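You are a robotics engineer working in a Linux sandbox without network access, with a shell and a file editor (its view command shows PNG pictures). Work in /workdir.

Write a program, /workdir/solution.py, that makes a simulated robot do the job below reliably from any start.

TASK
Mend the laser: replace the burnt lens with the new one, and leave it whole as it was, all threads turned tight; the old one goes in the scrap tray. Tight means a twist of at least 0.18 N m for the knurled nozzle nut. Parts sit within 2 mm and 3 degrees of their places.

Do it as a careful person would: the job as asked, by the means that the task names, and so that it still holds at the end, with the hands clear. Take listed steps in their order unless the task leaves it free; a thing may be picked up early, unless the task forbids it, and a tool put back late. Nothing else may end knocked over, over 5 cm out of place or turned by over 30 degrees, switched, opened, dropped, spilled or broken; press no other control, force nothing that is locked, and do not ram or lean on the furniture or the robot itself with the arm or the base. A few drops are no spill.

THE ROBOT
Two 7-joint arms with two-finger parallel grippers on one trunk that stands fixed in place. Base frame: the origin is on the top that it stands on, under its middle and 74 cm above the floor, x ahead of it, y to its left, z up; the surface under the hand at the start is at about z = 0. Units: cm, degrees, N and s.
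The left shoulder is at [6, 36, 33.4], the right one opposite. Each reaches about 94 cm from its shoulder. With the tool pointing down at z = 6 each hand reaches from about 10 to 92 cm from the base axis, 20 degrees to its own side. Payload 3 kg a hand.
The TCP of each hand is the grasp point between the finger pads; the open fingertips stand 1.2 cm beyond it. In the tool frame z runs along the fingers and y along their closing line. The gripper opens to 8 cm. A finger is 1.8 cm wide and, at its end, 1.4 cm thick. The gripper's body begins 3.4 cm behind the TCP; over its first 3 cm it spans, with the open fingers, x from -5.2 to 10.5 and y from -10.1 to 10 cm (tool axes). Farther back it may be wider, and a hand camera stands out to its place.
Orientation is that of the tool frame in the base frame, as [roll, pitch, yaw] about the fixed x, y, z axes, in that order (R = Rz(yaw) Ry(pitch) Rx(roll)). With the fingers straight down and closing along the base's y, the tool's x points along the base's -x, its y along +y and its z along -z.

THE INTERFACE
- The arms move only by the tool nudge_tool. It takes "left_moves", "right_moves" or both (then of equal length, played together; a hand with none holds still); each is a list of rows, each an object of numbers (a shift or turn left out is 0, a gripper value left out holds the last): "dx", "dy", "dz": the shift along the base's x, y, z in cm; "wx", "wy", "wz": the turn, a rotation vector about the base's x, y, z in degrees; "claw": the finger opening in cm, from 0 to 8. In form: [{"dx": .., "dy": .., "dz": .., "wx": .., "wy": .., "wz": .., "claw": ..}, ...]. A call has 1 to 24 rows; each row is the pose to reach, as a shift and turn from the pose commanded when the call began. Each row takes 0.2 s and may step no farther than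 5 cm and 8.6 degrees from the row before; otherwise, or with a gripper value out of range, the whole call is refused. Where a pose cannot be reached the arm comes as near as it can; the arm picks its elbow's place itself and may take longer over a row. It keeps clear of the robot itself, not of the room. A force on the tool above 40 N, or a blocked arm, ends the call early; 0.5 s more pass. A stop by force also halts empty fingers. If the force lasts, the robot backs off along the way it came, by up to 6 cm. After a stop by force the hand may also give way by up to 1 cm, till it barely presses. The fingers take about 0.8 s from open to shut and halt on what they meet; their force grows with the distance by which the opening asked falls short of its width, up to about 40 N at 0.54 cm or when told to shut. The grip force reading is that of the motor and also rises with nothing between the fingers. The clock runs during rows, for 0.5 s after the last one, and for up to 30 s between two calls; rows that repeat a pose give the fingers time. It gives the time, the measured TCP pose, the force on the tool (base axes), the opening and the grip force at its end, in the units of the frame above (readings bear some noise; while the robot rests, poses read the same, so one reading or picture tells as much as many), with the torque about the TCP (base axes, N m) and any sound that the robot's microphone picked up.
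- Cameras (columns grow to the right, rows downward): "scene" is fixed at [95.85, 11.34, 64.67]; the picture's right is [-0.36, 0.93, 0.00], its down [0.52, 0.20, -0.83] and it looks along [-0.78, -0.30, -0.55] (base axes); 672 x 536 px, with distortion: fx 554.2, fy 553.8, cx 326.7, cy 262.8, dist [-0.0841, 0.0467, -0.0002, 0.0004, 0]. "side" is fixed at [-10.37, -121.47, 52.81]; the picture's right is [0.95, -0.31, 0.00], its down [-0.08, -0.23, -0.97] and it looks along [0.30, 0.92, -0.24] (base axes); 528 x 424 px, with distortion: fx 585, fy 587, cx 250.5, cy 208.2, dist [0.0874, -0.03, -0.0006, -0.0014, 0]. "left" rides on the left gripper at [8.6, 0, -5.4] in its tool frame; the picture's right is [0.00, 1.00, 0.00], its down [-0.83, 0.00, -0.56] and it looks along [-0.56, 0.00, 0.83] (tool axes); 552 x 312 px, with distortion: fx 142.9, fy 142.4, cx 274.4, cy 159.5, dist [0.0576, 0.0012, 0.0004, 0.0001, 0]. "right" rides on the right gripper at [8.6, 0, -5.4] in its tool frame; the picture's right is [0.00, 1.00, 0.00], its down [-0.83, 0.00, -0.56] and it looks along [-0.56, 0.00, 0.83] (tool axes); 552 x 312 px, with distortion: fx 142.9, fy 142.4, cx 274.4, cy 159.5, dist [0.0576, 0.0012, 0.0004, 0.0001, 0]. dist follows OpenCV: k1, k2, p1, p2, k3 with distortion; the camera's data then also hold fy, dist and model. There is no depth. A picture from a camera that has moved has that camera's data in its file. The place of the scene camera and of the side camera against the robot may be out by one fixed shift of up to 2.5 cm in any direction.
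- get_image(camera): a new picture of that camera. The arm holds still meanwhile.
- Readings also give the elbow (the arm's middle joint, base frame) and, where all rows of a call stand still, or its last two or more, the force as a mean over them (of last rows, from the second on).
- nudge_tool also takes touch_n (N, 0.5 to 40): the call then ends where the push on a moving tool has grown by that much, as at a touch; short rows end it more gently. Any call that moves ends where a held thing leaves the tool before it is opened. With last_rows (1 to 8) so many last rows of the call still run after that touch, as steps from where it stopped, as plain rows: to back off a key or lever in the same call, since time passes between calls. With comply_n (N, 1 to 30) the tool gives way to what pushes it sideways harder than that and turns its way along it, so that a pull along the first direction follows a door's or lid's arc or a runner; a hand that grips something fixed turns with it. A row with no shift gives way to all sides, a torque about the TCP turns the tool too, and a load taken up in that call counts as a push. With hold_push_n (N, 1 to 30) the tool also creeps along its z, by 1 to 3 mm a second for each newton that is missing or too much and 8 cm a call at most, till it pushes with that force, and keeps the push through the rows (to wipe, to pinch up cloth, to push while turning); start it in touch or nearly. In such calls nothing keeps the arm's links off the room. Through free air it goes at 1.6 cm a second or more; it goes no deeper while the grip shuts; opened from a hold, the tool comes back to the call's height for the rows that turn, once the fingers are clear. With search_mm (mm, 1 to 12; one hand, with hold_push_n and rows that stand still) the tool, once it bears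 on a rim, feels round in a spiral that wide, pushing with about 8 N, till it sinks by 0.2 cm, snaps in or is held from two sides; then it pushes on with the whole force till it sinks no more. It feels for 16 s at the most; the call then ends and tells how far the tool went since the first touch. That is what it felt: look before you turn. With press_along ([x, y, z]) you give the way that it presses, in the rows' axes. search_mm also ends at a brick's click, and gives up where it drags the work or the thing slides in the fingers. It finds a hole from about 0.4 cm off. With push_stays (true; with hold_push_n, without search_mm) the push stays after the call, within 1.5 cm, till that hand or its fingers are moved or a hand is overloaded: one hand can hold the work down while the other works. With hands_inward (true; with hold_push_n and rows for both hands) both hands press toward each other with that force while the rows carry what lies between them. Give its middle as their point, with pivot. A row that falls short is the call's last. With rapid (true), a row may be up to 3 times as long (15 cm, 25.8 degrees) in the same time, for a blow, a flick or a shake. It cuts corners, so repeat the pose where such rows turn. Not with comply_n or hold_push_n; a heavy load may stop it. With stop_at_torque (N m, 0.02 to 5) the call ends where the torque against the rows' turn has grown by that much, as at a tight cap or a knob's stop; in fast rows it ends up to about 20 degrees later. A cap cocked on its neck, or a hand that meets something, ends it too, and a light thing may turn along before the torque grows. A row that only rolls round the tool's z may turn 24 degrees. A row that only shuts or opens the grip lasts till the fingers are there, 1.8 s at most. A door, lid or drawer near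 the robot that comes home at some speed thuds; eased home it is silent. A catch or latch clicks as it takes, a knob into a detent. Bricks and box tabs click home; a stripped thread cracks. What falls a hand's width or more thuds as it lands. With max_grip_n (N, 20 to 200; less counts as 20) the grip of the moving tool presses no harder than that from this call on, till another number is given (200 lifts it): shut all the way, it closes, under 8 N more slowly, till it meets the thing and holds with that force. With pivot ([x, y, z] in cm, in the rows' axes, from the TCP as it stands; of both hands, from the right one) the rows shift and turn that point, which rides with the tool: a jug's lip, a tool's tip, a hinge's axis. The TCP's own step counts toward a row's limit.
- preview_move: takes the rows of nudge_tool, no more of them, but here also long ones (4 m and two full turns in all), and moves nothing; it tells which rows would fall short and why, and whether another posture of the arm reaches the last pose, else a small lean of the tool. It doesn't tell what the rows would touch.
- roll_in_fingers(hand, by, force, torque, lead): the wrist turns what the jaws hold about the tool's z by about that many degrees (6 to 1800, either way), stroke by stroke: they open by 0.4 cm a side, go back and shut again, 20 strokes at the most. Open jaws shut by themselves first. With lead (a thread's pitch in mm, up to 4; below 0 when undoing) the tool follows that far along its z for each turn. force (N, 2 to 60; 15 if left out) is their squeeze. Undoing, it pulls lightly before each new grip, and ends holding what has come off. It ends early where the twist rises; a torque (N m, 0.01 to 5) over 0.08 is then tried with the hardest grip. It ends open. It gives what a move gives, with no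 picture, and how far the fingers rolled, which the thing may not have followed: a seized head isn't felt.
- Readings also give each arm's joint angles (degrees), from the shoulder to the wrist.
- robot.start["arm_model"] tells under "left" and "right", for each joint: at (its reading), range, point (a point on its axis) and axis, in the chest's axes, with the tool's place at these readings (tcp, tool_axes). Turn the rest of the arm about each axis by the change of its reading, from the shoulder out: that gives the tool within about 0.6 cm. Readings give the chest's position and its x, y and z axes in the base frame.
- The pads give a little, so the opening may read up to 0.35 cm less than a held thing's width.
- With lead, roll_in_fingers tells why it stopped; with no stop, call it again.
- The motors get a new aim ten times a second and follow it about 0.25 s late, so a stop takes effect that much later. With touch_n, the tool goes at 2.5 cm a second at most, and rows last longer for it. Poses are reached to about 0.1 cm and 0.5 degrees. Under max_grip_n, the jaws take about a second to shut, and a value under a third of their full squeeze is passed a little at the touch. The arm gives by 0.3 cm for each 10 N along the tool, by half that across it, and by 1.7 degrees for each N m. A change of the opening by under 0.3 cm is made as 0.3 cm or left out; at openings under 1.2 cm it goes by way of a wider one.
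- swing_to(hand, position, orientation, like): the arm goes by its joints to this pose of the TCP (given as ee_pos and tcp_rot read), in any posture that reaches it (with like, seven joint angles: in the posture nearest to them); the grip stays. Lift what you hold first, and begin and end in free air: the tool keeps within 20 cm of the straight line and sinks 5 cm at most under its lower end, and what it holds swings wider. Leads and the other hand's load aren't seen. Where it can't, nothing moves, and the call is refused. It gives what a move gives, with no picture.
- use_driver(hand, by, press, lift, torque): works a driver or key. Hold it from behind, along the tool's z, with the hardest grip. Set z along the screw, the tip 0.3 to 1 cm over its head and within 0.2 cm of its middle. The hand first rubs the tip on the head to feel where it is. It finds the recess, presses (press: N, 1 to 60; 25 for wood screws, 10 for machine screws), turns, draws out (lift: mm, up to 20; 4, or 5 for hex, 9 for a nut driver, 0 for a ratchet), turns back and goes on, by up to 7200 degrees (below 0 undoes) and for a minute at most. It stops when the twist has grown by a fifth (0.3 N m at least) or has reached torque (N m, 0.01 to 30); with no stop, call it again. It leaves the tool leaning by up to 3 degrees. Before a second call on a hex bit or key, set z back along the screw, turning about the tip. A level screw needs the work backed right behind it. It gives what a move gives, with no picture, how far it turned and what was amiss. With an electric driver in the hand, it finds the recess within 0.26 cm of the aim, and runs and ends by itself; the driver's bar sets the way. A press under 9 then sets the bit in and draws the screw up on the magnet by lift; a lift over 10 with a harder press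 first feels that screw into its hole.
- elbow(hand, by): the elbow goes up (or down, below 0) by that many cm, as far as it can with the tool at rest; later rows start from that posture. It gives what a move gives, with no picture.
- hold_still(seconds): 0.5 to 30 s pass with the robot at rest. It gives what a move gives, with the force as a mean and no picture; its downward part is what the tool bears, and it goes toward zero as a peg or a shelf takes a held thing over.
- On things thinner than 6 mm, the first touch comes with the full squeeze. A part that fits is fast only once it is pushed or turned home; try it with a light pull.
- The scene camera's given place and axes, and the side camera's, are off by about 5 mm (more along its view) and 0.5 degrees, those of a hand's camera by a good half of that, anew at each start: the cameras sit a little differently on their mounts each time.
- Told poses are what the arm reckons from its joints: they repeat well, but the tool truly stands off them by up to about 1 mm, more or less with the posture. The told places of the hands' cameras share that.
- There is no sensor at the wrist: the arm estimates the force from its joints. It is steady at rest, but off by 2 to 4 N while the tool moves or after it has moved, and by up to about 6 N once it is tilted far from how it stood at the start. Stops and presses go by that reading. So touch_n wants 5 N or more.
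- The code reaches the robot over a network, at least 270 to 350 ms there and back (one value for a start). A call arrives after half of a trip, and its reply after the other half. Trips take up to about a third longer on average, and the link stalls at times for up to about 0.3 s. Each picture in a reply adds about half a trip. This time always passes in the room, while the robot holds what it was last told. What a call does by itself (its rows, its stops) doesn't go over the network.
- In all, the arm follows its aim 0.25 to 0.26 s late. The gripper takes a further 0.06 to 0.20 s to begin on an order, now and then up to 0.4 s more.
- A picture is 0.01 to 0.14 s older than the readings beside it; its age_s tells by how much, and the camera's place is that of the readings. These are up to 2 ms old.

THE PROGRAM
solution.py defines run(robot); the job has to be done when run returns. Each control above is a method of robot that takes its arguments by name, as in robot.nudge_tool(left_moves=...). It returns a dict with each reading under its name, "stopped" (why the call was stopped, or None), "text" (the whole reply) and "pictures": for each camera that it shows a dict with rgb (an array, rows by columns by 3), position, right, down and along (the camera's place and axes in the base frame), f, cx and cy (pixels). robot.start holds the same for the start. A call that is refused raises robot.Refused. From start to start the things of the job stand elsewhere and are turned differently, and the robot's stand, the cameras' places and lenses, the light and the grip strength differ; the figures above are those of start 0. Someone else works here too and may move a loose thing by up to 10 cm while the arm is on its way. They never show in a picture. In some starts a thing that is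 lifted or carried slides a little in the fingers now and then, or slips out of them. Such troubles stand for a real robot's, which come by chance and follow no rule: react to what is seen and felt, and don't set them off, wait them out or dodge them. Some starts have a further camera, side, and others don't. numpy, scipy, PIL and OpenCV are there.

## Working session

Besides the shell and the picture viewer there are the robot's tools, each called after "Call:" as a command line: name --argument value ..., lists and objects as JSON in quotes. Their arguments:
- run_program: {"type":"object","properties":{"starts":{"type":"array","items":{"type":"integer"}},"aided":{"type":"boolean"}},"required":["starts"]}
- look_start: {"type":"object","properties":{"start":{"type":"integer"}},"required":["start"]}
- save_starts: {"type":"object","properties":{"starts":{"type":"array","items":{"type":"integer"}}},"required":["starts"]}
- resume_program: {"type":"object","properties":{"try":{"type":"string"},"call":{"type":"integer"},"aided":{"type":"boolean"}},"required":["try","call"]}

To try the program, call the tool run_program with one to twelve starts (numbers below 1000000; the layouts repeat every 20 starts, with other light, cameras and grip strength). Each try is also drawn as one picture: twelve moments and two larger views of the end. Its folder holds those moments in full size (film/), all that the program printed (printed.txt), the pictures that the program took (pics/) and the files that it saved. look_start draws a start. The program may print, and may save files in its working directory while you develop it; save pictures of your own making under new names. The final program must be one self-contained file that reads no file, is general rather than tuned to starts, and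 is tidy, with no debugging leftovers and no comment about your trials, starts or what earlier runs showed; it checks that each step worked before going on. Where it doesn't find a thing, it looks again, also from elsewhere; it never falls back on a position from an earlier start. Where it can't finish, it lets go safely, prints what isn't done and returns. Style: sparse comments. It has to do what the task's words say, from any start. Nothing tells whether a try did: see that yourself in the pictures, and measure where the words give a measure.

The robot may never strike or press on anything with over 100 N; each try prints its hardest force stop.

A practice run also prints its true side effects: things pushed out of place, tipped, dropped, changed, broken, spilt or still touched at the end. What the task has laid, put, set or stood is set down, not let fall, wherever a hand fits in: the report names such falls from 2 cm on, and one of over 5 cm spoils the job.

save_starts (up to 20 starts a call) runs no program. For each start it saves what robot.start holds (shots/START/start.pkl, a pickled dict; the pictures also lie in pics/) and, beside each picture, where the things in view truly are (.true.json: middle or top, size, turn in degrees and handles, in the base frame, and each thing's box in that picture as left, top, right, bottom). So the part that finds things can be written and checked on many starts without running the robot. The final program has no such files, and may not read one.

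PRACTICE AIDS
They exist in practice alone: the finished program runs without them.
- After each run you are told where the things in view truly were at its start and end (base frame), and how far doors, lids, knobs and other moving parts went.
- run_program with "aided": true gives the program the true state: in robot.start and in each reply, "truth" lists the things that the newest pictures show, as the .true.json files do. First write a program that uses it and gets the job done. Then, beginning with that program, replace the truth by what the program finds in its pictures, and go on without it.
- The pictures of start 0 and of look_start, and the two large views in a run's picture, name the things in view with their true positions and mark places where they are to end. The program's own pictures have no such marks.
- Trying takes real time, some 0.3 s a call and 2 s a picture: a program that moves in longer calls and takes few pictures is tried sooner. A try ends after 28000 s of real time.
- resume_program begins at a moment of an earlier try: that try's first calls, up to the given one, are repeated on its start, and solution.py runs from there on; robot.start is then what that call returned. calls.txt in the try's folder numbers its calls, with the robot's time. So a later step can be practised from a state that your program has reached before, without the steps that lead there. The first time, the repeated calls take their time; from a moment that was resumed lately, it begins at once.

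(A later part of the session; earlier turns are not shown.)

```bash
cd /workdir && sed -n 1,400p src/f_job.py
```

```text
# ---------------------------------------------------------------- the job

class Part:
    """A loose thing. place is its pose in the head; pose is where it was last known to be."""

    def __init__(self, name, kind, place=None, entry=0.0):
        self.name, self.kind, self.place, self.entry = name, kind, place, entry
        self.pose = None
        self.fitted = self.astray = False
        self.grips_tried = []

    def waist(self):
        return apply(self.pose, (0, 0, self.kind.waist))

    def stands(self):
        return tilt_of(self.pose) < 0.5 and abs(self.pose[2, 3]) < 0.05


class Job:
    def __init__(self, robot):
        readings = dict(robot.start)
        self.robot = robot
        self.arms = [Arm(robot, side, readings) for side in ("left", "right")]
        self.main, self.arm = self.arms
        self.room = Room()
        self.head = None
        self.nuts = [Part("nozzle nut", NUT, place, STUD_TOP - NUT_Z) for place in NUT_PLACES]
        self.plate = Part("gas nozzle", PLATE, PLATE_PLACE, STUD_TOP - PLATE_Z)
        self.ring = Part("pressure ring", RING, pose((0, 0, RING_Z)), 0.6)
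        self.burnt = Part("burnt lens", BURNT, pose((0, 0, LENS_Z)), 0.6)
        self.lens = Part("new lens", LENS, pose((0, 0, LENS_Z)), 0.6)
        self.tray = Part("scrap tray", TRAY)
        self.parts = self.nuts + [self.plate, self.ring, self.burnt, self.lens, self.tray]

    def steps(self):
        """The job as (words, action, part); an action tells whether it is finished."""
        return ([("find the laser head, the new lens and the scrap tray", self.survey, self.lens)]
                + [(f"take off the {part.name}", self.remove, part)
                   for part in self.nuts + [self.plate, self.ring]]
                + [("put the burnt lens in the scrap tray", self.scrap, self.burnt)]
                + [(f"fit the {part.name}", self.refit, part)
                   for part in [self.lens, self.ring, self.plate] + self.nuts[::-1]]
                + [("check the nuts", self.finish, self.nuts[1])])

    def persist(self, action, part):
        mishaps, upset = [], False
        for _ in range(16):
            try:
                if upset:
                    self.recover(part)
                upset = False
                if action(part):
                    return
            except Mishap as mishap:
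                mishaps.append(str(mishap))
                if mishaps.count(str(mishap)) == 5:
                    raise GiveUp(mishap) from None
                print(f"Trying again: {mishap}.")
                upset = True
        raise GiveUp(f"the {part.name} could not be handled")

    # ---- getting about

    def other(self, arm):
        return self.arms[arm is self.arms[0]]

    def use(self, arm):
        """Make arm the working one, with the other out of its way."""
        if arm is not self.arm:
            self.withdraw()
            self.arm = arm

    def withdraw(self):
        rest = Arm.REST[self.arm.side]
        self.map_room()
        self.travel(tool_pose(rest, self.arm.bearing(rest)))

    def look(self):
        view = self.arm.look()
        self.room.note(view)
        return view

    def obstacles(self, but=None):
        parts = [p for p in self.parts if p.pose is not None and p is not but]
        return [(BODY, self.head)] + [(p.kind, p.pose) for p in parts]

    def map_room(self, but=None):
        if self.head is not None:
            known = but is not None and but.pose is not None
            self.room.build(self.obstacles(but), [(but.kind, but.pose)] if known else [])

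    def hand_points(self, opening):
        arm = self.arm
        load = [apply(arm.held, skin(arm.part.kind.solids, 0.6))] if arm.part else []
        return np.vstack([skin(fingers(opening), 0.8), HAND_SKIN] + load)

    def route(self, goal):
        """Waypoints of the lowest clear way to goal: up, across, down."""
        start = self.arm.tool
        points = self.hand_points(self.arm.opening)
        ends = [self.room.clearance(apply(T, points)) for T in (start, goal)]
        margin = np.clip(min(ends) - 0.1, 0.9, 1.6)
        for height in np.arange(min(start[2, 3], goal[2, 3], 33), 33.5):
            up, over = (raised(T, max(height - T[2, 3], 0)) for T in (start, goal))
            across = [up] + self.arm.line(over, 1.5, up)
            if all(self.room.clearance(apply(T, points), wary=True) >= margin for T in across):
                break
        return [up] * bool(height > start[2, 3]) + [over] + [goal] * bool(height > goal[2, 3])

    def travel(self, goal):
        for T in self.route(goal):
            self.arm.fly(T)

    def handiest(self, point, yaws):
        return max((tool_pose(point, yaw) for yaw in yaws), key=lambda T: self.arm.wrist_turn(T)[1])

    def awkwardness(self, T):
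        """How near a pose brings the arm to its limits, the other arm or the middle post."""
        arm = self.arm
        wrist, spare = apply(T, (0, 0, -25)), arm.wrist_turn(T)[1]
        if spare < 12 or not 28 < arm.radius(wrist) < 82:
            return np.inf
        return (0.25 * max(25 - self.other(arm).radius(wrist), 0) + 0.25 * max(17 - norm(wrist[:2]), 0)
                + 0.02 * max(45 - spare, 0))

    def first_reachable(self, options, hover):
        """The cheapest of (cost, tool pose, ...) that the arm can get to from above."""
        tried = []
        for cost, T, *rest in sorted(options, key=lambda option: option[0]):
            if cost == np.inf or len(tried) == 20:
                break
            if not any(alike(T, other) for other in tried):
                tried.append(T)
                if self.arm.can_follow(self.route(raised(T, hover)) + [T]):
                    return T, *rest
        return None

    # ---- finding things

    def overviews(self, around=None):
        """Pairs of opposite pictures, first over a point and then over the whole bench."""
        arm = self.arm
        places = [(32, 0, 40), (24, -14, 32), (34, 18, 32), (40, -26, 34), (18, 4, 32), (54, 30, 34),
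                  (56, -38, 34)]
        if around is not None:
            places.insert(0, (around[0], min(around[1], 36), 31))
        for place in places:
            place = arm.within_reach(np.array(place, float))
            goal = tool_pose(place, arm.bearing(place) + 45 * arm.wrist_sign)
            if arm.can_follow(self.route(goal)):
                self.travel(goal)
                first = self.look()
                arm.swivel(-180 * arm.wrist_sign)
                yield [first, self.look()]

    def close_views(self, part, point):
        """Three pictures from round a point, taken as near as the hand can turn there."""
        arm = self.arm
        self.map_room(part)
        hand = self.hand_points(arm.opening)[::2]
        sweep = np.vstack([apply(tool_pose((0, 0, 0), yaw), hand) for yaw in range(0, 360, 30)])
        shifts = np.vstack([np.zeros((1, 3)), circle(5, 0, 8), circle(10, 0, 8)])
        options = []
        for shift in shifts:
            for height in np.arange(7, 30, 1.5):
                place = arm.within_reach(point + shift + (0, 0, height))
                if self.room.clearance(place + sweep, wary=True) >= 1.3:
                    goal = tool_pose(place, arm.bearing(place) + 75 * arm.wrist_sign)
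                    options.append((height + norm((place - point)[:2]) + 6 * self.awkwardness(goal), goal))
                    break
        for _, goal in sorted(options, key=lambda option: option[0])[:8]:
            turned = [goal @ pose(turn=(0, 0, k * 120 * arm.wrist_sign)) for k in (1, 2)]
            if arm.can_follow(self.route(goal) + turned):
                self.travel(goal)
                views = [self.look()]
                for _ in turned:
                    arm.swivel(-120 * arm.wrist_sign)
                    views.append(self.look())
                return views
        return []

    def resting_places(self, part):
        """Where the waist of a loose part may be: on the table, in the tray or on the head."""
        self.map_room(part)
        table = grid(np.arange(-12, 72, 0.5), np.arange(-70, Room.LEFT_LIMIT - 3, 0.5), part.kind.waist)
        above = apply(self.head, grid(np.arange(-9, 13, 0.5), np.arange(-11, 11.1, 0.5), np.arange(2, 15)))
        above = above[distance_to(self.obstacles(part), above) < part.kind.waist + 1.8]
        centres = np.r_[table[~self.room.deep_in_mound(table)], above]
        centres = centres[distance_to(self.obstacles(part), centres) > 0.2]
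        for twin in self.nuts if part.kind is NUT else []:
            if twin is not part:
                centres = centres[norm(centres - twin.waist(), axis=1) > 2.3]
        return centres

    def examine(self, part, point, far_views=()):
        """Set the part's pose if a close look shows it near a point."""
        views = self.close_views(part, point) or far_views
        centres = self.resting_places(part)
        centres = centres[norm((centres - point)[:, :2], axis=1) < 5]
        for centre in islice(patches(views, part.kind, centres), 2):
            T, support = fit_lying(views, part.kind, centre, self.obstacles(part))
            if support > 0.53:
                part.pose, part.fitted = T, False
                return True
        return False

    def seek(self, part, view_sets):
        examined = []
        for views in view_sets:
            centres = self.resting_places(part)
            for point in islice(patches(views, part.kind, centres[self.arm.radius(centres) < 78]), 3):
                if all(norm(point - other) > 2 for other in examined):
                    examined.append(point)
                    if self.examine(part, point, views):
                        return True
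        return False

    def hunt(self, part, view_sets=()):
        """Find a loose part with the working hand's camera, or else with the other's."""
        arm, around = self.arm, None if part.pose is None else part.waist()
        if not self.seek(part, chain(view_sets, self.overviews(around))):
            self.use(self.other(arm))
            if not self.seek(part, self.overviews(around)):
                raise GiveUp(f"the {part.name} is nowhere to be seen")
            self.use(arm)

    def follow(self, part):
        """Correct the pose of an upright part from one picture; False if it is not there."""
        view, kind = self.look(), part.kind
        slack = ON_TABLE[:5] + (1e-3 if kind.round else 5,)
        fits = [fit([view], [(kind, np.eye(4))], pose(shift) @ part.pose, slack, self.obstacles(part))
                for shift in np.r_[np.zeros((1, 3)), circle(0.5, 0, 4)]]
        T, support = max(fits, key=lambda found: found.support)
        if support < 0.55 or norm((T - part.pose)[:3, 3]) > 1.0:
            return False
        part.pose = T
        return True

    def find_tray(self, views):
        T, score = search(views, TRAY, (30, 0), 48)
        if score > 0.6:
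            self.tray.pose = T
        return score > 0.6

    def hunt_tray(self):
        around = None if self.tray.pose is None else self.tray.pose[:3, 3]
        if not any(self.find_tray(views) for views in self.overviews(around)):
            raise GiveUp("the scrap tray is nowhere to be seen")

    def survey(self, lens):
        self.use(self.main)
        for views in self.overviews():
            head, score = search(views, HEAD, (30, 0), 48)
            if score > 0.65:
                break
        else:
            raise GiveUp("the laser head is nowhere to be seen")
        self.head = fit(views, WHOLE_HEAD, head, reaches=(3, 2, 1.5)).pose
        self.note_fitted(self.parts[:5])
        self.main = min(self.arms, key=lambda arm: abs(arm.radius(self.head[:3, 3]) - 50))
        self.use(self.main)
        views += self.calibrate()
        if not self.find_tray(views):
            self.hunt_tray()
        self.hunt(lens, [views])
        return True

    def note_fitted(self, parts):
        for part in parts:
            part.pose, part.fitted = self.head @ part.place, True

    def calibrate(self):
        """Opposite views of the head give its place and the camera's mounting error together."""
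        arm = self.arm
        self.map_room()
        middle = self.handiest(apply(self.head, (0, 0, 19)), yaw_of(self.head) + np.array([-90, 90]))
        self.travel(middle @ pose(turn=(0, 0, 89)))
        views = [self.look()]
        for _ in range(2):
            arm.swivel(89)
            views.append(self.look())
        self.head, support = fit(views, WHOLE_HEAD, self.head, calibrate=True,
                                 reaches=(6, 4, 3, 2, 1.5, 1.5))
        if support < 0.6:
            raise Mishap("the laser head does not look as expected")
        self.note_fitted(self.parts[:5])
        arm.open(NUT_OPENING)
        close_up = tool_pose(apply(self.nuts[0].pose, (0, 0, 3.6)), yaw_of(arm.tool))
        arm.move(raised(close_up, 19 - close_up[2, 3]))
        arm.move(close_up, 2.0)
        views.append(arm.look())
        arm.roll(-178)
        views.append(arm.look())
        self.head = fit(views, WHOLE_HEAD, self.head, calibrate=True, reaches=(3, 2, 1.5, 1.5)).pose
        self.note_fitted(self.parts[:5])
        return views[:3]

    def measure_grip(self, part):
        """Update how the part sits in the fingers: most likely it has only slid down, if at all."""
        arm = self.arm
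        view = arm.look()
        spin = 1e-3 if part.kind.round else 5
        slid, moved = (fit([view], [(part.kind, arm.held)], view.tool, slack, reaches=(7, 5, 3, 2, 1.5, 1.5))
                       for slack in ((1e-3, 0.15, 0.6, 1e-3, 1e-3, spin), (0.6, 0.15, 0.6, 0.3, 12, spin)))
        T, support = moved if slid.support < min(0.6, moved.support - 0.15) else slid
        if support < 0.45:
            raise Mishap(f"the {part.name} is not where it should be in the fingers")
        arm.held = inv(view.tool) @ T @ arm.held

    def is_seated(self, part, view):
        place = self.head @ part.place
        slack = (0.3, 0.3, 0.3, 3, 3, 1e-3 if part.kind.round else 3)
        T, support = fit([view], [(part.kind, np.eye(4))], place, slack, self.obstacles(part),
                         reaches=(4, 3, 2, 1.5))
        error = inv(place) @ T
        return support > 0.45 and norm(error[:3, 3]) < 0.3 and tilt_of(error) < 3.5

    # ---- taking things

    def take(self, part, arm):
        """Take a part from wherever it is; False if it had to be brought within reach first."""
        self.use(arm)
        if part.fitted:
            self.take_out(part)
        elif not self.pick_up(part):
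            self.relay(part)
        return arm.holding()

    def remove(self, part):
        return part.stands() or self.take(part, self.main) and self.park(part)

    def refit(self, part):
        return self.take(part, self.main) and self.install(part)

    def relay(self, part):
        """Have the other arm bring a part that this one cannot get at."""
        self.use(self.other(self.arm))
        if not self.pick_up(part):
            raise GiveUp(f"there is no clear way to the {part.name}")
        self.park(part, self.arms)

    def recover(self, part):
        arm = self.arm
        if arm.holding():
            arm.move(raised(arm.tool, 3), 0.5, touch_n=15)
            self.park(part)
            return
        if arm.part:
            part.pose, part.astray = upright(arm.tool[:3, 3] * (1, 1, 0)), True
        elif part.pose is not None and norm(part.waist() - arm.tool[:3, 3]) < 9:
            part.astray = True
        arm.open(max(arm.opening, part.kind.width + 0.65))
        arm.slide(raised(arm.tool, 4), 2.0)
        if part.astray:
            self.find_again(part)
            part.astray = False

    def find_again(self, part):
        arm, seat = self.arm, self.head @ part.place
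        if norm((seat - arm.tool)[:2, 3]) < 2 and self.is_seated(part, self.look()):
            self.note_fitted([part])
            return
        self.hunt(part)
        error = inv(seat) @ part.pose
        threaded = part.kind is NUT and error[2, 3] < THREAD_DEPTH + 0.3
        if norm(error[:2, 3]) < 0.3 and tilt_of(error) < 6 and (threaded or abs(error[2, 3]) < 0.3):
            self.note_fitted([part])

    def grip(self, part, least_width):
        arm = self.arm
        arm.close()
        if not least_width < arm.opening < part.kind.width + 0.25:
            raise Mishap(f"the fingers missed the {part.name}")
        self.note_held(part)

    def note_held(self, part):
        arm, kind = self.arm, part.kind
        arm.part, arm.held, arm.width = part, inv(arm.tool) @ part.pose, arm.opening
        if kind.round and arm.holds_squarely():
            waist = apply(arm.held, (0, 0, kind.waist)) * (1, 0, 1)
            arm.held = pose(waist, (0, 180 - righting_lean(arm.held), 0)) @ pose((0, 0, -kind.waist))

    def head_grip(self, part):
        """The tool's pose at a fitted part: across the head, clear of the studs, for lens and ring."""
        across = 0 if part.kind in (NUT, PLATE) else 90
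        point = apply(self.head @ part.place, (0, 0, part.kind.grip_z))
        if part.kind is NUT:
            point[2] = ABOVE_NOZZLE
        return self.handiest(point, yaw_of(self.head) + across + np.array([0, 180]))

    def descend_onto(self, goal):
        arm = self.arm
        arm.move(raised(goal, 0.5), 0.5, touch_n=8)
        arm.move(goal, 0.15, touch_n=6)
        arm.settle(goal, 0.08)

    def approach_fitted(self, part):
        goal = self.head_grip(part)
        self.map_room()
        self.arm.spread(NUT_OPENING if part.kind is NUT else part.kind.width + 1.2)
```

```bash
cd /workdir && sed -n 400,730p src/f_job.py; cat src/z_debug.py
```

```text
        self.arm.spread(NUT_OPENING if part.kind is NUT else part.kind.width + 1.2)
        self.travel(raised(goal, part.pose[2, 3] + part.kind.height + 3.2 - goal[2, 3]))
        self.descend_onto(goal)

    def take_out(self, part):
        arm = self.arm
        self.approach_fitted(part)
        if part.kind is NUT:
            self.unscrew(part)
        else:
            self.grip(part, part.kind.width - 0.35)
        part.fitted = False
        arm.move(raised(arm.tool, part.entry + (0.3 if part.kind is NUT else 1.8)), 0.4, touch_n=15)

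    def unscrew(self, nut):
        arm = self.arm
        for rise in np.arange(1, 20) * PITCH * arm.STROKE / 360:
            arm.regrip(1, ABOVE_NOZZLE)
            arm.stroke(arm.STROKE)
            if rise > 0.9 * THREAD_DEPTH:
                nut.pose = raised(self.head @ nut.place, THREAD_DEPTH)
                self.note_held(nut)
                if arm.pulls_free(1.0):
                    return
        raise GiveUp("a nut does not come off")

    def grips(self, part):
        """Ways to take a loose part, as (cost, tool pose, width); the cheapest set it upright."""
        kind, axis, waist = part.kind, part.pose[:3, 2], part.waist()
        body = apply(part.pose, skin(kind.solids, 0.5))
        habit = yaw_of(self.head) + 90 if kind.round else yaw_of(part.pose)
        for lean in (0, -12, MIN_LEAN, 12, 25, 40):
            for yaw in np.arange(0, 360, 10) + (habit if tilt_of(part.pose) < 5 else yaw_of(part.pose)):
                T = tool_pose(waist, yaw, lean)
                width, needed = kind.width, righting_lean(inv(T) @ part.pose)
                cost = 0.08 * abs(needed - np.clip(needed, MIN_LEAN, 60)) + 3 * (abs(needed) > 5)
                if abs(T[:3, 1] @ axis) > 0.25:
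                    if not kind.round:
                        continue
                    width, cost = 2 * abs((body - waist) @ T[:3, 1]).max(), 14
                cost += 0.01 * abs(lean) + 0.002 * abs(wrap(2 * (yaw - habit))) + 2 * abs(T[:3, 1] @ axis)
                depth = (kind.grip_z - kind.waist) * abs(T[:3, 2] @ axis)
                lowest = apply(T, self.hand_points(width))[:, 2].min()
                depth = max(depth, (0.12 - lowest) / -T[2, 2])
                for shallower in (0, 0.5) if waist[2] > 2.8 or depth < 0.6 else (0,):
                    grip = T @ pose((0, 0, -depth - shallower))
                    if min(s.distance(apply(inv(grip), body)).min() for s in PALM + HAND_CAMERA) > 0.15:
                        yield cost + 2 * shallower, grip, width

    def plan_pick(self, part):
        """A clear, reachable grip and the opening for it, or None."""
        self.map_room(part)
        options = []
        for cost, T, width in self.grips(part):
            cost += self.awkwardness(T) + 4 * sum(alike(T, other) for other in part.grips_tried)
            if cost == np.inf:
                continue
            palm = min(self.room.clearance(apply(raised(T, dz), HAND_SKIN)) for dz in (0, 2, 4.5, 8))
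            for opening in (width + 1.5, width + 0.6) if palm > 0.25 else ():
                tips = min(self.room.clearance(apply(raised(T, dz), skin(fingers(opening), 0.6)))
                           for dz in (0, 1.5, 3))
                if tips > 0.1:
                    options.append((cost - min(palm, 2.5) - 1.5 * min(tips, 1) - opening + width, T, opening))
        return self.first_reachable(options, 4)

    def pick_up(self, part):
        arm, kind = self.arm, part.kind
        for looked_again in (False, True):
            plan = self.plan_pick(part)
            if plan is None:
                return False
            goal, opening = plan
            part.grips_tried.append(goal)
            expected = part.pose
            top = apply(expected, skin(kind.solids))[:, 2].max()
            arm.spread(opening)
            self.travel(raised(goal, top + 2.8 - goal[2, 3]))
            if not part.stands() or self.follow(part) or looked_again:
                break
            self.hunt(part)
        self.descend_onto(part.pose @ inv(expected) @ goal)
        self.grip(part, kind.width - 0.35 if part.stands() else 1.2)
        part.grips_tried.clear()
        arm.move(raised(arm.tool, 3), 0.5, touch_n=15)
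        return True

    # ---- putting things down

    def setting_pose(self, lean):
        """The tool's pose that sets its load down at the origin, and how far the load then falls."""
        arm = self.arm
        T = tool_pose((0, 0, 0), 0, lean)
        load = apply(T @ arm.held, skin(arm.part.kind.solids, 0.5))[:, 2].min()
        lowest = min(apply(T, self.hand_points(arm.opening))[:, 2].min(), load)
        waist = apply(T @ arm.held, (0, 0, arm.part.kind.waist))
        return pose((-waist[0], -waist[1], -lowest)) @ T, load - lowest

    def plan_spot(self, part, arms, lean):
        """A tool pose that sets the held part on bare table, where arms can take it again."""
        arm, steep = self.arm, lean > 25
        setting = self.setting_pose(lean)[0]
        spots = grid(np.arange(10, 58, 2), np.arange(-44, 45, 2), 0)
        spots = spots[self.room.clearance(spots[:, None] + circle(1.5, 0.5, 8)) > 2]
        cost = norm((spots - arm.tool[:3, 3])[:, :2], axis=1) + 3 * np.maximum(19 - norm(spots, axis=1), 0)
        for a in arms:
            cost += 6 * np.maximum((40 if steep else 35) - a.radius(spots), 0)
            cost += 6 * np.maximum(a.radius(spots) - 68, 0)
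            cost += 3 * np.maximum(28 - self.other(a).radius(spots), 0)
        for thing in (self.lens, self.tray):
            if thing is not part and not thing.fitted:
                apart = norm(spots - thing.pose[:3, 3], axis=1)
                cost += 3 * np.maximum((15 if part is self.plate else 10) - apart, 0)
        hands = [apply(setting, self.hand_points(part.kind.width + 1.5))]
        hands += [apply(tool_pose((0, 0, part.kind.grip_z), 0, again), self.hand_points(8)[:-1:2])
                  for again in ([0, MIN_LEAN] if steep else [0])]
        points = np.vstack(hands)
        options = []
        for yaw in yaw_of(arm.tool) + np.arange(-180, 180, 20):
            inward = abs(wrap(yaw - np.array([arm.bearing(spot) for spot in spots])))
            some = np.nonzero((inward < 45) | (not steep))[0]
            some = some[np.argsort(cost[some])[:150]]
            room = self.room.clearance(spots[some, None] + apply(upright((0, 0, 0), yaw), points[::2]), wary=True)
            for i, clear in zip(some[room > 1.0], room[room > 1.0]):
                T = upright(spots[i], yaw) @ setting
                turn = 0.3 * inward[i] if steep else 0.08 * abs(arm.wrist_turn(T)[0])
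                options.append((cost[i] - 6 * min(clear, 2.8) + turn + 6 * self.awkwardness(T), T))
        return self.first_reachable(options, 3)

    def set_down(self, part, goal, opening):
        arm = self.arm
        arm.move(raised(goal, 1.5), 0.5, touch_n=8)
        if arm.lower(goal, beyond=0.6) > 1.3:
            raise Mishap(f"something is under the {part.name}")
        part.pose = arm.tool @ arm.held
        arm.open(opening)
        arm.move(raised(arm.tool, max(part.kind.height - part.kind.grip_z + 2.5, 4.5)), 1.5)

    def park(self, part, arms=None):
        """Set the held part on the table, leaning to right it; tells whether it then stands."""
        arm = self.arm
        self.map_room(part)
        lean = present = righting_lean(inv(arm.tool))
        if arm.holds_squarely():
            lean = np.clip(righting_lean(arm.held), MIN_LEAN, 66)
            while lean > 45 and self.setting_pose(lean)[1] > 0.9:
                lean -= 2
        plan = self.plan_spot(part, arms or [arm], lean) or self.plan_spot(part, [arm], present)
        if plan is None:
            raise GiveUp(f"there is no room to set the {part.name} down")
        level = tilt_of(plan[0] @ arm.held) < 3 and arm.holds_squarely()
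        self.travel(raised(plan[0], 3))
        self.set_down(part, plan[0], part.kind.width + 1.5)
        if level:
            part.pose = upright(part.pose[:3, 3] * (1, 1, 0), yaw_of(part.pose))
        if not (level and self.follow(part) or self.examine(part, part.waist())):
            self.hunt(part)
        return tilt_of(part.pose) < 10

    def scrap(self, part):
        carrier = min(self.arms, key=lambda arm: abs(arm.radius(self.tray.pose[:3, 3]) - 58))
        if part.fitted and carrier.radius(self.head[:3, 3]) < 32:
            self.take(part, self.main)
            self.park(part, self.arms)
            return False
        self.use(carrier)
        self.hunt_tray()
        return self.take(part, carrier) and self.discard(part)

    def plan_discard(self):
        arm = self.arm
        self.map_room(self.burnt)
        points = self.hand_points(BURNT.width + 0.7)
        options = []
        for lean in (0, 12, -12):
            for yaw in yaw_of(self.tray.pose) + np.arange(0, 360, 15):
                for shift in grid((-1.5, 0, 1.5), (-1.5, 0, 1.5), TRAY_FLOOR):
                    T = upright(apply(self.tray.pose, shift), yaw) @ pose(turn=(0, lean, 0)) @ inv(arm.held)
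                    T = raised(T, 2.6 * np.sin(np.radians(abs(lean))))
                    room = self.room.clearance(apply(raised(T, 1.2), points))
                    if room > 0.4:
                        turn = abs(arm.wrist_turn(T)[0])
                        options.append((0.15 * abs(lean) + 0.6 * self.awkwardness(T) - 2 * room
                                        + 0.2 * norm(shift) + 0.003 * turn, T))
        plan = self.first_reachable(options, 4)
        if plan is None:
            raise Mishap("there is no clear way into the scrap tray")
        return plan[0]

    def discard(self, part):
        arm, tray = self.arm, self.tray
        if tilt_of(arm.held) < 155 or not arm.holds_squarely():
            self.park(part)
            return False
        for _ in range(4):
            goal, expected = self.plan_discard(), tray.pose
            self.travel(raised(goal, 4))
            if not self.find_tray([self.look()]):
                self.park(part)
                self.hunt_tray()
                return False
            if norm((tray.pose - expected)[:3, 3]) < 1.0:
                break
        else:
            raise Mishap("the scrap tray keeps being elsewhere")
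        self.set_down(part, goal, part.kind.width + 0.7)
        part.pose = upright(np.r_[part.pose[:2, 3], TRAY_FLOOR])
        if not self.follow(part):
            self.hunt(part)
        x, y, z = apply(inv(tray.pose), part.waist())
        return abs(x) < 4 and abs(y) < 5 and z < 2

    # ---- rebuilding

    def install(self, part):
        arm = self.arm
        if not arm.holds_upright():
            self.park(part)
            return False
        place = self.head @ part.place
        if part.kind.round:
            place = upright(place[:3, 3], yaw_of(arm.tool if part.kind is NUT else self.head_grip(part)))
        if arm.wrist_turn(place @ inv(arm.held))[1] < 15:
            place = place @ upright((0, 0, 0), 180)
        rest = THREAD_DEPTH if part.kind is NUT else 0.0
        self.map_room(part)
        self.travel(raised(place @ inv(arm.held), part.entry + 1.8))
        if part.kind is NUT:
            arm.roll(arm.wind_up_angle(-1))
            place = upright(place[:3, 3], yaw_of(arm.tool))
        for attempt in range(3):
            self.measure_grip(part)
            if not arm.holds_upright():
                self.park(part)
                return False
            goal = tool_pose((place @ inv(arm.held))[:3, 3], yaw_of(place @ inv(arm.held)))
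            arm.settle(raised(goal, part.entry + 0.3))
            gap = arm.lower(raised(goal, rest))
            if gap > 0.22:
                gap = arm.feel_in(raised(goal, rest), 2 + attempt)
                gap = arm.lower(raised(arm.tool, -gap)) if gap > 0.22 else gap
            if gap <= 0.22:
                break
            arm.move(raised(goal, part.entry + 1.8), 0.5)
        else:
            raise Mishap(f"the {part.name} does not go into its place")
        if part.kind is NUT:
            self.screw_on(part)
        else:
            arm.open(part.kind.width + 1.0)
        self.note_fitted([part])
        arm.move(raised(arm.tool, part.kind.height - part.kind.grip_z + 3.2), 1.0)
        if part.kind is NUT:
            arm.roll(arm.wrist_turn(self.head_grip(part))[0])
        if not self.is_seated(part, self.look()):
            raise Mishap(f"the {part.name} does not sit right")
        return True

    def screw_on(self, nut):
        arm = self.arm
        for _ in range(3):
            arm.nudge([{"dz": -0.1}])
            start = arm.tool
            arm.stroke(-arm.STROKE)
            if not arm.pulls_free(0.5):
                break
            arm.roll(arm.wind_up_angle(-1))
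            arm.lower(start)
        else:
            raise Mishap("the nut's thread does not catch")
        arm.open(NUT_OPENING)
        self.note_fitted([nut])
        arm.settle(tool_pose(self.head_grip(nut)[:3, 3], yaw_of(arm.tool)), 0.06)
        for _ in range(int(360 * THREAD_DEPTH / PITCH / arm.STROKE) - 1):
            arm.regrip(-1, ABOVE_NOZZLE)
            arm.stroke(-arm.STROKE, stop_at_torque=3 * TIGHT)
        self.tighten()

    def tighten(self):
        """Turn on in short steps until the nut keeps withstanding the twist as the pads creep round it."""
        arm, withstood = self.arm, []
        for _ in range(5):
            arm.regrip(-1, ABOVE_NOZZLE)
            for _ in range(int(arm.STROKE / 20)):
                arm.stroke(-20, step=11)
                withstood.append(arm.twist() >= TIGHT)
                if sum(withstood[-7:]) >= 3:
                    arm.open(NUT_OPENING)
                    return
        raise GiveUp("a nut does not come tight")

    def finish(self, nut):
        """The first nut is tried again, since the second may have eased it."""
        if not nut.fitted:
            self.refit(nut)
            return False
        self.approach_fitted(nut)
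        self.tighten()
        self.arm.move(raised(self.arm.tool, 7), 1.5)
        self.arm.roll(self.arm.wrist_turn(self.head_grip(nut))[0])
        view = self.look()
        for part in self.nuts + [self.plate]:
            if not self.is_seated(part, view):
                raise GiveUp(f"the {part.name} does not sit right")
        return True

    def let_go(self):
        arm = self.arm
        if arm.holding():
            with suppress(Mishap, GiveUp):
                self.park(arm.part)
        still_held, arm.part = arm.holding(), None
        if still_held:
            arm.slide(raised(arm.tool, 1.3 - arm.tool[2, 3]), 0.5, touch_n=8)
        arm.open(min(arm.opening + 0.7, 8))
        arm.slide(raised(arm.tool, 4), 2.0)
        with suppress(Mishap):
            self.withdraw()


def run(robot):
    job = Job(robot)
    steps = job.steps()
    try:
        while steps:
            job.persist(*steps[0][1:])
            del steps[0]
        print("The lens is replaced and the head is whole and tight.")
    except (GiveUp, robot.Refused) as trouble:
        print(f"Stopped: {trouble}. Not done: " + "; ".join(step[0] for step in steps))
    with suppress(robot.Refused):
        job.let_go()


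# ======== development wrapper
import pickle, time, traceback, sys
np.set_printoptions(precision=2, suppress=True, linewidth=200)
LOG = open('log.txt', 'w'); CALLS = open('calls.pkl', 'wb'); STATE = {'n': 0, 'truth': None, 'clock': 0, 'k': 0}
def log(*a):
    print(f"[{STATE['clock']:.0f}|{STATE['k']}]", *a, file=LOG, flush=True)
def where():
    f = sys._getframe(2); out = []
    while f and len(out) < 3:
        if f.f_code.co_name not in ('nudge', 'slide', 'fly', 'call', '_call', 'g', '<lambda>'): out.append(f.f_code.co_name)
        f = f.f_back
    return '<'.join(out)
_c0 = Arm.call
def _call(self, name, **kw):
    w = where(); before = (self.tool, self.reading('joint angles'))
    try: _c0(self, name, **kw)
    finally:
        pickle.dump((self.side, name, kw, before, self.tool, self.reading('joint angles'), self.reading('elbow'), self.stopped), CALLS); CALLS.flush()
        STATE['k'] += 1
        r = self.readings; STATE['clock'] = r['clock']; T = self.tool
        extra = [l for l in r['text'].split('\n') if not l.startswith(('left_', 'right_', 'left j', 'right j', 'chest', 'clock', 'stopped', 'head pan', 'stops so far'))]
        log('  ', self.side[0], w, T[:3, 3], 'yaw %.1f tilt %.1f' % (wrap(yaw_of(T)), 180 - tilt_of(T)), 'F', self.reading('contact_force'), 'Tz', self.reading('wrist_torque')[2], 'w', self.opening, 'g', self.reading('gripper_force'), 'q1,3,7', *[round(self.reading('joint angles')[i]) for i in (0, 2, 6)], 'el', np.round(self.reading('elbow')).astype(int), (self.stopped or '').split('; the commanded')[0][:110], extra or '')
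Arm.call = _call
_cf = Arm.can_follow
def can_follow(self, w):
    ok = _cf(self, w); STATE['k'] += 1
    log('   preview', self.side[0], w[-1][:3, 3], 'yaw %.0f tilt %.0f' % (wrap(yaw_of(w[-1])), 180 - tilt_of(w[-1])), ok); return ok
Arm.can_follow = can_follow
def look(self):
    reply = self.robot.get_image(camera=self.side); STATE['k'] += 1
    p = reply['pictures'][self.side]; STATE['n'] += 1; STATE['truth'] = reply.get('truth')
    pickle.dump(dict(picture=p, tool=self.tool, mount=self.camera.mount.copy(), side=self.side, parts=[(q.pose, q.fitted) for q in STATE['job'].parts], tag=STATE.get('tag'), opening=self.opening, error=self.camera.error, table=self.camera.table, held=self.held, truth=reply.get('truth'), part=self.part and self.part.name, where=where(), head=STATE['job'].head), open(f"v{STATE['n']:03d}.pkl", 'wb'))
    self.learn_bias(np.array(p['position']))
    T = camera_pose(p) @ inv(self.camera.mount)
    log('look', STATE['n'], where(), 'lag', T[:3, 3] - self.tool[:3, 3], *[f'true held {apply(inv(T), c)} tilt {ti}' for c, _, ti in (tru(self.part.name) if self.part else []) if norm(apply(inv(T), c)) < 4])
    return View(p, self.camera, self.opening)
Arm.look = look
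def tru(name):
    key = {'nozzle nut': 'knurled nozzle nut', 'new lens': 'lens'}.get(name, name)
    return [(t['centre'], t['yaw'], t['tilt']) for t in (STATE['truth'] or []) if t['name'] == key and 'centre' in t] or ''
_fit = fit
def fit(views, pieces, start, *a, **k):
    f = _fit(views, pieces, start, *a, **k); d = inv(start) @ f.pose; w = where()
    if not w.startswith(('attempt', '<listcomp><follow', 'follow')):
        log('   fit', w, 'at', (f.pose @ pieces[0][1])[:3, 3], 'd', d[:3, 3], turn_between(np.eye(4), d), 'support %.2f' % f.support, *(['cam', views[0].camera.error] if k.get('calibrate') else []))
    return f
_fl = fit_lying
def fit_lying(views, kind, centre, things):
    f = _fl(views, kind, centre, things); log('   lying', centre, '->', apply(f.pose, (0, 0, kind.height / 2)), 'tilt %.0f support %.2f' % (tilt_of(f.pose), f.support)); return f
_search = search
def search(*a, **k):
    T, s = _search(*a, **k); log('   search', T[:3, 3], 'yaw %.0f score %.2f' % (yaw_of(T), s)); return T, s
def spy(name):
    f = getattr(Job, name)
    def g(self, *a, **k):
        part = next((x for x in a if isinstance(x, Part)), None); nm = part.name if part else ''
        if name in ('take', 'recover', 'hunt', 'relay'): log('==', name, nm)
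        t = time.process_time(); r = f(self, *a, **k)
        if name in ('measure_grip', 'follow', 'is_seated', 'examine'):
            log('->', name, nm, r, *(['held', self.arm.held[:3, 3], 'tilt %.1f' % (180 - tilt_of(self.arm.held))] if name == 'measure_grip' else [part.pose[:3, 3]] if part.pose is not None else []), tru(nm))
        if name.startswith('plan'): log('->', name, nm, r is not None, 'cpu %.1f' % (time.process_time() - t))
        return r
    setattr(Job, name, g)
for n_ in ('take', 'recover', 'hunt', 'relay', 'measure_grip', 'follow', 'examine', 'is_seated', 'plan_pick', 'plan_spot', 'plan_discard'): spy(n_)
_init = Job.__init__
def init(self, robot): _init(self, robot); STATE['job'] = self
Job.__init__ = init
_print = print
def print(*a, **k):
    if 'file' not in k: log('!!', *a)
    _print(*a, **k)
```

```bash
cd /workdir && cat dev.py; cat /tmp/sh.sh; cat /tmp/t1.py; cat /tmp/h1.py; cat /tmp/a7.py; cat x4.py; ls runs | tail -30; ls /tmp/*.py
```

```text
import sys,pickle,glob,time,json
src=''.join(open(f).read() for f in sorted(glob.glob('/workdir/src/[a-d]_*.py')))
exec(src)
np.set_printoptions(precision=3,suppress=True,linewidth=200)
MOUNT=np.eye(4); a_=np.arctan2(0.56,0.8285)
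MOUNT[:3]=np.array([[0,1,0],[-np.cos(a_),0,-np.sin(a_)],[-np.sin(a_),0,np.cos(a_)],[8.6,0,-5.4]]).T
def mkview(run,name,cam,opening=8.0,side='left'):
    d=pickle.load(open(f'/workdir/runs/{run}/{name}.pkl','rb')); p=d['pictures'][side]
    T=np.eye(4); T[:3]=np.array([p[k] for k in ("right","down","along","position")]).T
    v=View(p,cam,T@inv(MOUNT),opening); v.truth=d.get('truth'); v.raw=p['rgb']; return v
def overlay(v,pieces,T,others=(),sc=4,pad=14,box=None):
    P,D=visible_outline(v,pieces,T,others); uv=v.project(apply(T,P))
    lo=np.maximum(uv.min(0)-pad,0).astype(int); hi=np.minimum(uv.max(0)+pad,v.size).astype(int)
    if box is not None: lo,hi=np.array(box[:2]),np.array(box[2:])
    im=v.raw[lo[1]:hi[1],lo[0]:hi[0],::-1].copy()
    im[~v.open[lo[1]:hi[1],lo[0]:hi[0]],2]+=20
    im=cv2.resize(im,None,fx=sc,fy=sc,interpolation=cv2.INTER_CUBIC)
    for u in (uv-lo+0.5)*sc-0.5: cv2.circle(im,tuple(np.rint(u).astype(int)),1,(0,0,255),-1)
    return im
def tile(ims,cols,out='/workdir/v/m.png'):
    h=max(i.shape[0] for i in ims); w=max(i.shape[1] for i in ims)
    ims=[np.pad(i,((0,h-i.shape[0]),(0,w-i.shape[1]),(0,0))) for i in ims]
    while len(ims)%cols: ims.append(ims[0]*0)
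    cv2.imwrite(out,np.vstack([np.hstack(ims[k:k+cols]) for k in range(0,len(ims),cols)]))
def lv(run,n,cam=None):
    d=pickle.load(open(f'/workdir/runs/{run}/v{n:03d}.pkl','rb'))
    if cam is None:
        cam=Camera(d.get('mount',MOUNT)); cam.error=np.array(d['error']); cam.table=d['table']
    v=View(d['picture'],cam,d['opening']); v.raw=d['picture']['rgb']; v.d=d; v.truth=d['truth']; return v
def show(vs,cols=2,sc=1.5,box=None):
    ims=[]
    for v in vs:
        im=v.raw[...,::-1]
        if box: im=im[box[1]:box[3],box[0]:box[2]]
        ims.append(cv2.resize(np.ascontiguousarray(im),None,fx=sc,fy=sc,interpolation=cv2.INTER_CUBIC))
    tile(ims,cols)
import os
KINDS=[NUT,NUT,PLATE,RING,BURNT,LENS]; NAMES=['knurled nozzle nut']*2+['gas nozzle','pressure ring','burnt lens','lens']
def cases(pattern='016_start*'):
    out=[]
    for run in sorted(glob.glob('/workdir/runs/'+pattern)):
        run=os.path.basename(run); C={}
        for f in sorted(glob.glob(f'/workdir/runs/{run}/v*.pkl')):
            d=pickle.load(open(f,'rb'))
            if d.get('tag'):
                c=C.setdefault(d['tag'][0],dict(run=run,idx=d['tag'][0],drop=[],over=[],close=[]))
                c[d['tag'][1]].append(int(f[-7:-4])); c['head']=d['head']
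                if d['tag'][1]=='close':
                    c['parts']=d['parts']; p=d['parts'][c['idx']][0][:3,3]+(0,0,KINDS[c['idx']].height/2)
                    ts=[t for t in d['truth'] if t['name']==NAMES[c['idx']]]
                    if ts and 'centre' not in c:
                        t=min(ts,key=lambda t:norm(t['centre']-p)); c['centre']=np.array(t['centre']); c['tilt']=t['tilt']
        out+=[c for c in C.values() if 'centre' in c]
    return out
def crop(v,p,r=3.8,size=150):
    uv=v.project(p); h=int(np.clip(r*v.focal[0]/apply(inv(v.frame()),p)[2],8,80)); u=np.rint(uv).astype(int)
    im=np.pad(v.raw[...,::-1],((200,200),(200,200),(0,0)))[u[1]+200-h:u[1]+200+h,u[0]+200-h:u[0]+200+h]
    return cv2.resize(np.ascontiguousarray(im),(size,size),interpolation=cv2.INTER_CUBIC) if im.size else np.zeros((size,size,3),np.uint8)
#!/bin/bash
# run, first line, last line
sed -n "$2,$3p" /workdir/runs/$1/log.txt | sed -e 's/ Tz [-0-9.]*//' -e 's/ g [0-9.]* / /' -e 's/(the readings are from.*//' -e 's/stopped in row/row/' -e 's/the force on the tool//' | cut -c1-${4:-215}
import re,glob,sys,numpy as np
for f in sorted(glob.glob('/workdir/runs/%s*/log.txt'%sys.argv[1])):
    rg=[];st=[];ti=[];g=0
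    for l in open(f):
        m=re.search(r'\] +[lr] (\S+) .* Tz (\S+) w (\S+) g (\S+)',l)
        if not m: continue
        w,t=m[1],float(m[2])
        if w.startswith('regrip<screw_on'): rg.append(t); g=m[4]
        elif w.startswith('stroke<screw_on'): st.append(t)
        elif w.startswith('stroke<tighten'): ti.append(t); last=t
        elif w.startswith('open<tighten'):
            if st: b=np.mean(st[:6]); r=np.mean(rg)
            print(f.split('/')[-2],g,'regrip %.2f stroke %.2f'%(r,b),'steps',' '.join('%d'%round(100*(x-b)) for x in ti),'| open',round(100*(t-b)),'diff',round(100*(last-t))); rg=[];st=[];ti=[]
import sys,glob,os; sys.path.insert(0,'/tmp')
import numpy as np,re
from q1 import calls
for d in sorted(glob.glob('/workdir/runs/%s*'%sys.argv[1])):
    prev=None
    for l in open(d+'/log.txt'):
        m=re.search(r'\|(\d+)\] +([lr]) (\S+) \[ *([-\d.]+) +([-\d.]+) +([-\d.]+) *\] yaw (\S+).* el \[ *(\S+) +(\S+)',l)
        if not m: continue
        if m[3].startswith('move<travel') and float(m[6])>22 and not m[3].endswith(('overviews','withdraw')) or m[2]=='l' and int(m[9])>39:
            print(os.path.basename(d)[4:],m[1],m[2],m[3][5:],*[round(float(m[i])) for i in (4,5,6,7)],'el',m[9],end=' | ')
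    print()
exec(open('/workdir/dev.py').read())
from multiprocessing import Pool
def one(run):
    vs=[lv(run,n) for n in range(1,6)]
    s=int(run.split('start')[1]); t=[x for x in json.load(open(f'/workdir/shots/{s}/pics/000_scene.true.json'))['things']+json.load(open(f'/workdir/shots/{s}/pics/000_side.true.json'))['things']*1 if x['name']=='lens'] if os.path.exists(f'/workdir/shots/{s}/pics/000_side.true.json') else []
    t=t or [x for v in vs for x in (v.truth or []) if x['name']=='lens']
    c=np.array(t[0]['centre']); head=lv(run,8).d['head']
    room=Room()
    for v in vs: room.note(v)
    room.build([(BODY,head)],[])
    C=grid(np.arange(-12,72,0.5),np.arange(-70,49,0.5),0.95); C=C[~room.deep_in_mound(C)]; C=C[distance_to([(BODY,head)],C)>0.2]
    out=run
    for look in LOOKS:
        sc=likeness(vs,look,C); near=norm((C-c)[:,:2],axis=1)<3.9
        out+='  | %.2f %.2f %s'%(sc[near].max(),sc[~near].max(),C[~near][sc[~near].argmax()][:2].astype(int))
    return out
LOOKS=[LENS.look, LENS.look+[('steel',circle(2.35,0.8,12))], [('glass',circle(1.2,0.3,8)),('steel',circle(2.35,0.8,12)),('not glass',circle(3.2,0,12)),('not steel',circle(1.2,0.3,8))]]
runs=[os.path.basename(r) for r in sorted(glob.glob('/workdir/runs/02[02]_*'))]
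with Pool(4) as p: print('\n'.join(p.map(one,runs)))

def run(robot):
    job = Job(robot); job.survey(); arm = job.arm
    rng = np.random.default_rng(int(abs(arm.tool[0, 3] * 1e4)))
    def drop(part, idx):
        job.map_room(part)
        seat = apply(job.head @ part.place, (0, 0, 0))
        a = rng.uniform(0, 2 * np.pi)
        if part.kind is NUT: a = np.radians(rng.uniform(-100, 100) + 90 * np.sign(part.place[1, 3]))
        elif rng.random() < 0.6: a = np.radians(rng.uniform(-40, 40) + rng.choice([0, 180]))
        d = rng.uniform(1.5, 5.5) if part.kind is NUT else rng.uniform(3, 7) if part is job.plate else rng.uniform(1.5, 6.5)
        u = np.array([np.cos(a), np.sin(a), 0])
        far = pose(12 * u) @ arm.tool
        way = job.route(far)
        if len(way) > 1: arm.move(way[0], 3.0)
        arm.move(pose(d * u) @ arm.tool, 3.0)
        arm.open(part.kind.width + 0.7)
        part.fitted = False; part.pose = upright(arm.tool[:3, 3] * (1, 1, 0))
        arm.slide(raised(arm.tool, 4), 2.0)
        STATE['tag'] = (idx, 'drop'); job.look()
        STATE['tag'] = (idx, 'over'); next(job.overviews(part.pose[:3, 3]))
        cands = tru(part.name)
        if part.kind is NUT and cands:
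            o = job.nuts[1 - idx].pose[:3, 3] + (0, 0, 0.8)
            cands = [c for c in cands if norm(np.array(c[0]) - o) > 1.0]
        print(part.name, 'd %.1f a %.0f' % (d, np.degrees(a)), cands and (np.array(cands[0][0]) - job.head[:3, 3]).round(1), cands and cands[0][2])
        if not cands: part.pose = upright((70, -60, 0)); return
        c = np.array(cands[0][0]); part.pose = upright(c - (0, 0, part.kind.height / 2))
        STATE['tag'] = (idx, 'close'); job.close_views(c); STATE['tag'] = None
    for idx, part in enumerate(job.parts[:6]):
        try:
            if part is job.lens:
                job.pick_up(part); job.map_room(part)
                job.travel(raised(job.head_grip(part), 2.6))
            else:
                job.take_out(part)
            if part is job.plate and rng.random() < 0.5: job.park(part)
            else: drop(part, idx)
        except (Mishap, GiveUp) as e:
            print(part.name, e); arm.open(min(arm.opening + 0.7, 8)); arm.slide(raised(arm.tool, 10), 2.0)
017_start3
017_start4
018_start4
019_start1
020_start0
020_start11
020_start12
020_start13
020_start15
020_start16
020_start18
020_start19
020_start2
020_start4
020_start5
020_start9
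021_start9
022_start0
022_start1
022_start10
022_start14
022_start15
022_start18
022_start3
022_start4
022_start6
022_start7
022_start8
022_start9
023_start0
/tmp/a1.py
/tmp/a2.py
/tmp/a3.py
/tmp/a4.py
/tmp/a5.py
/tmp/a6.py
/tmp/a7.py
/tmp/e1.py
/tmp/e2.py
/tmp/h1.py
/tmp/n1.py
/tmp/n2.py
/tmp/n3.py
/tmp/p1.py
/tmp/p2.py
/tmp/p3.py
/tmp/p4.py
/tmp/p5.py
/tmp/q1.py
/tmp/q2.py
/tmp/t1.py
/tmp/v1.py
/tmp/w1.py
```

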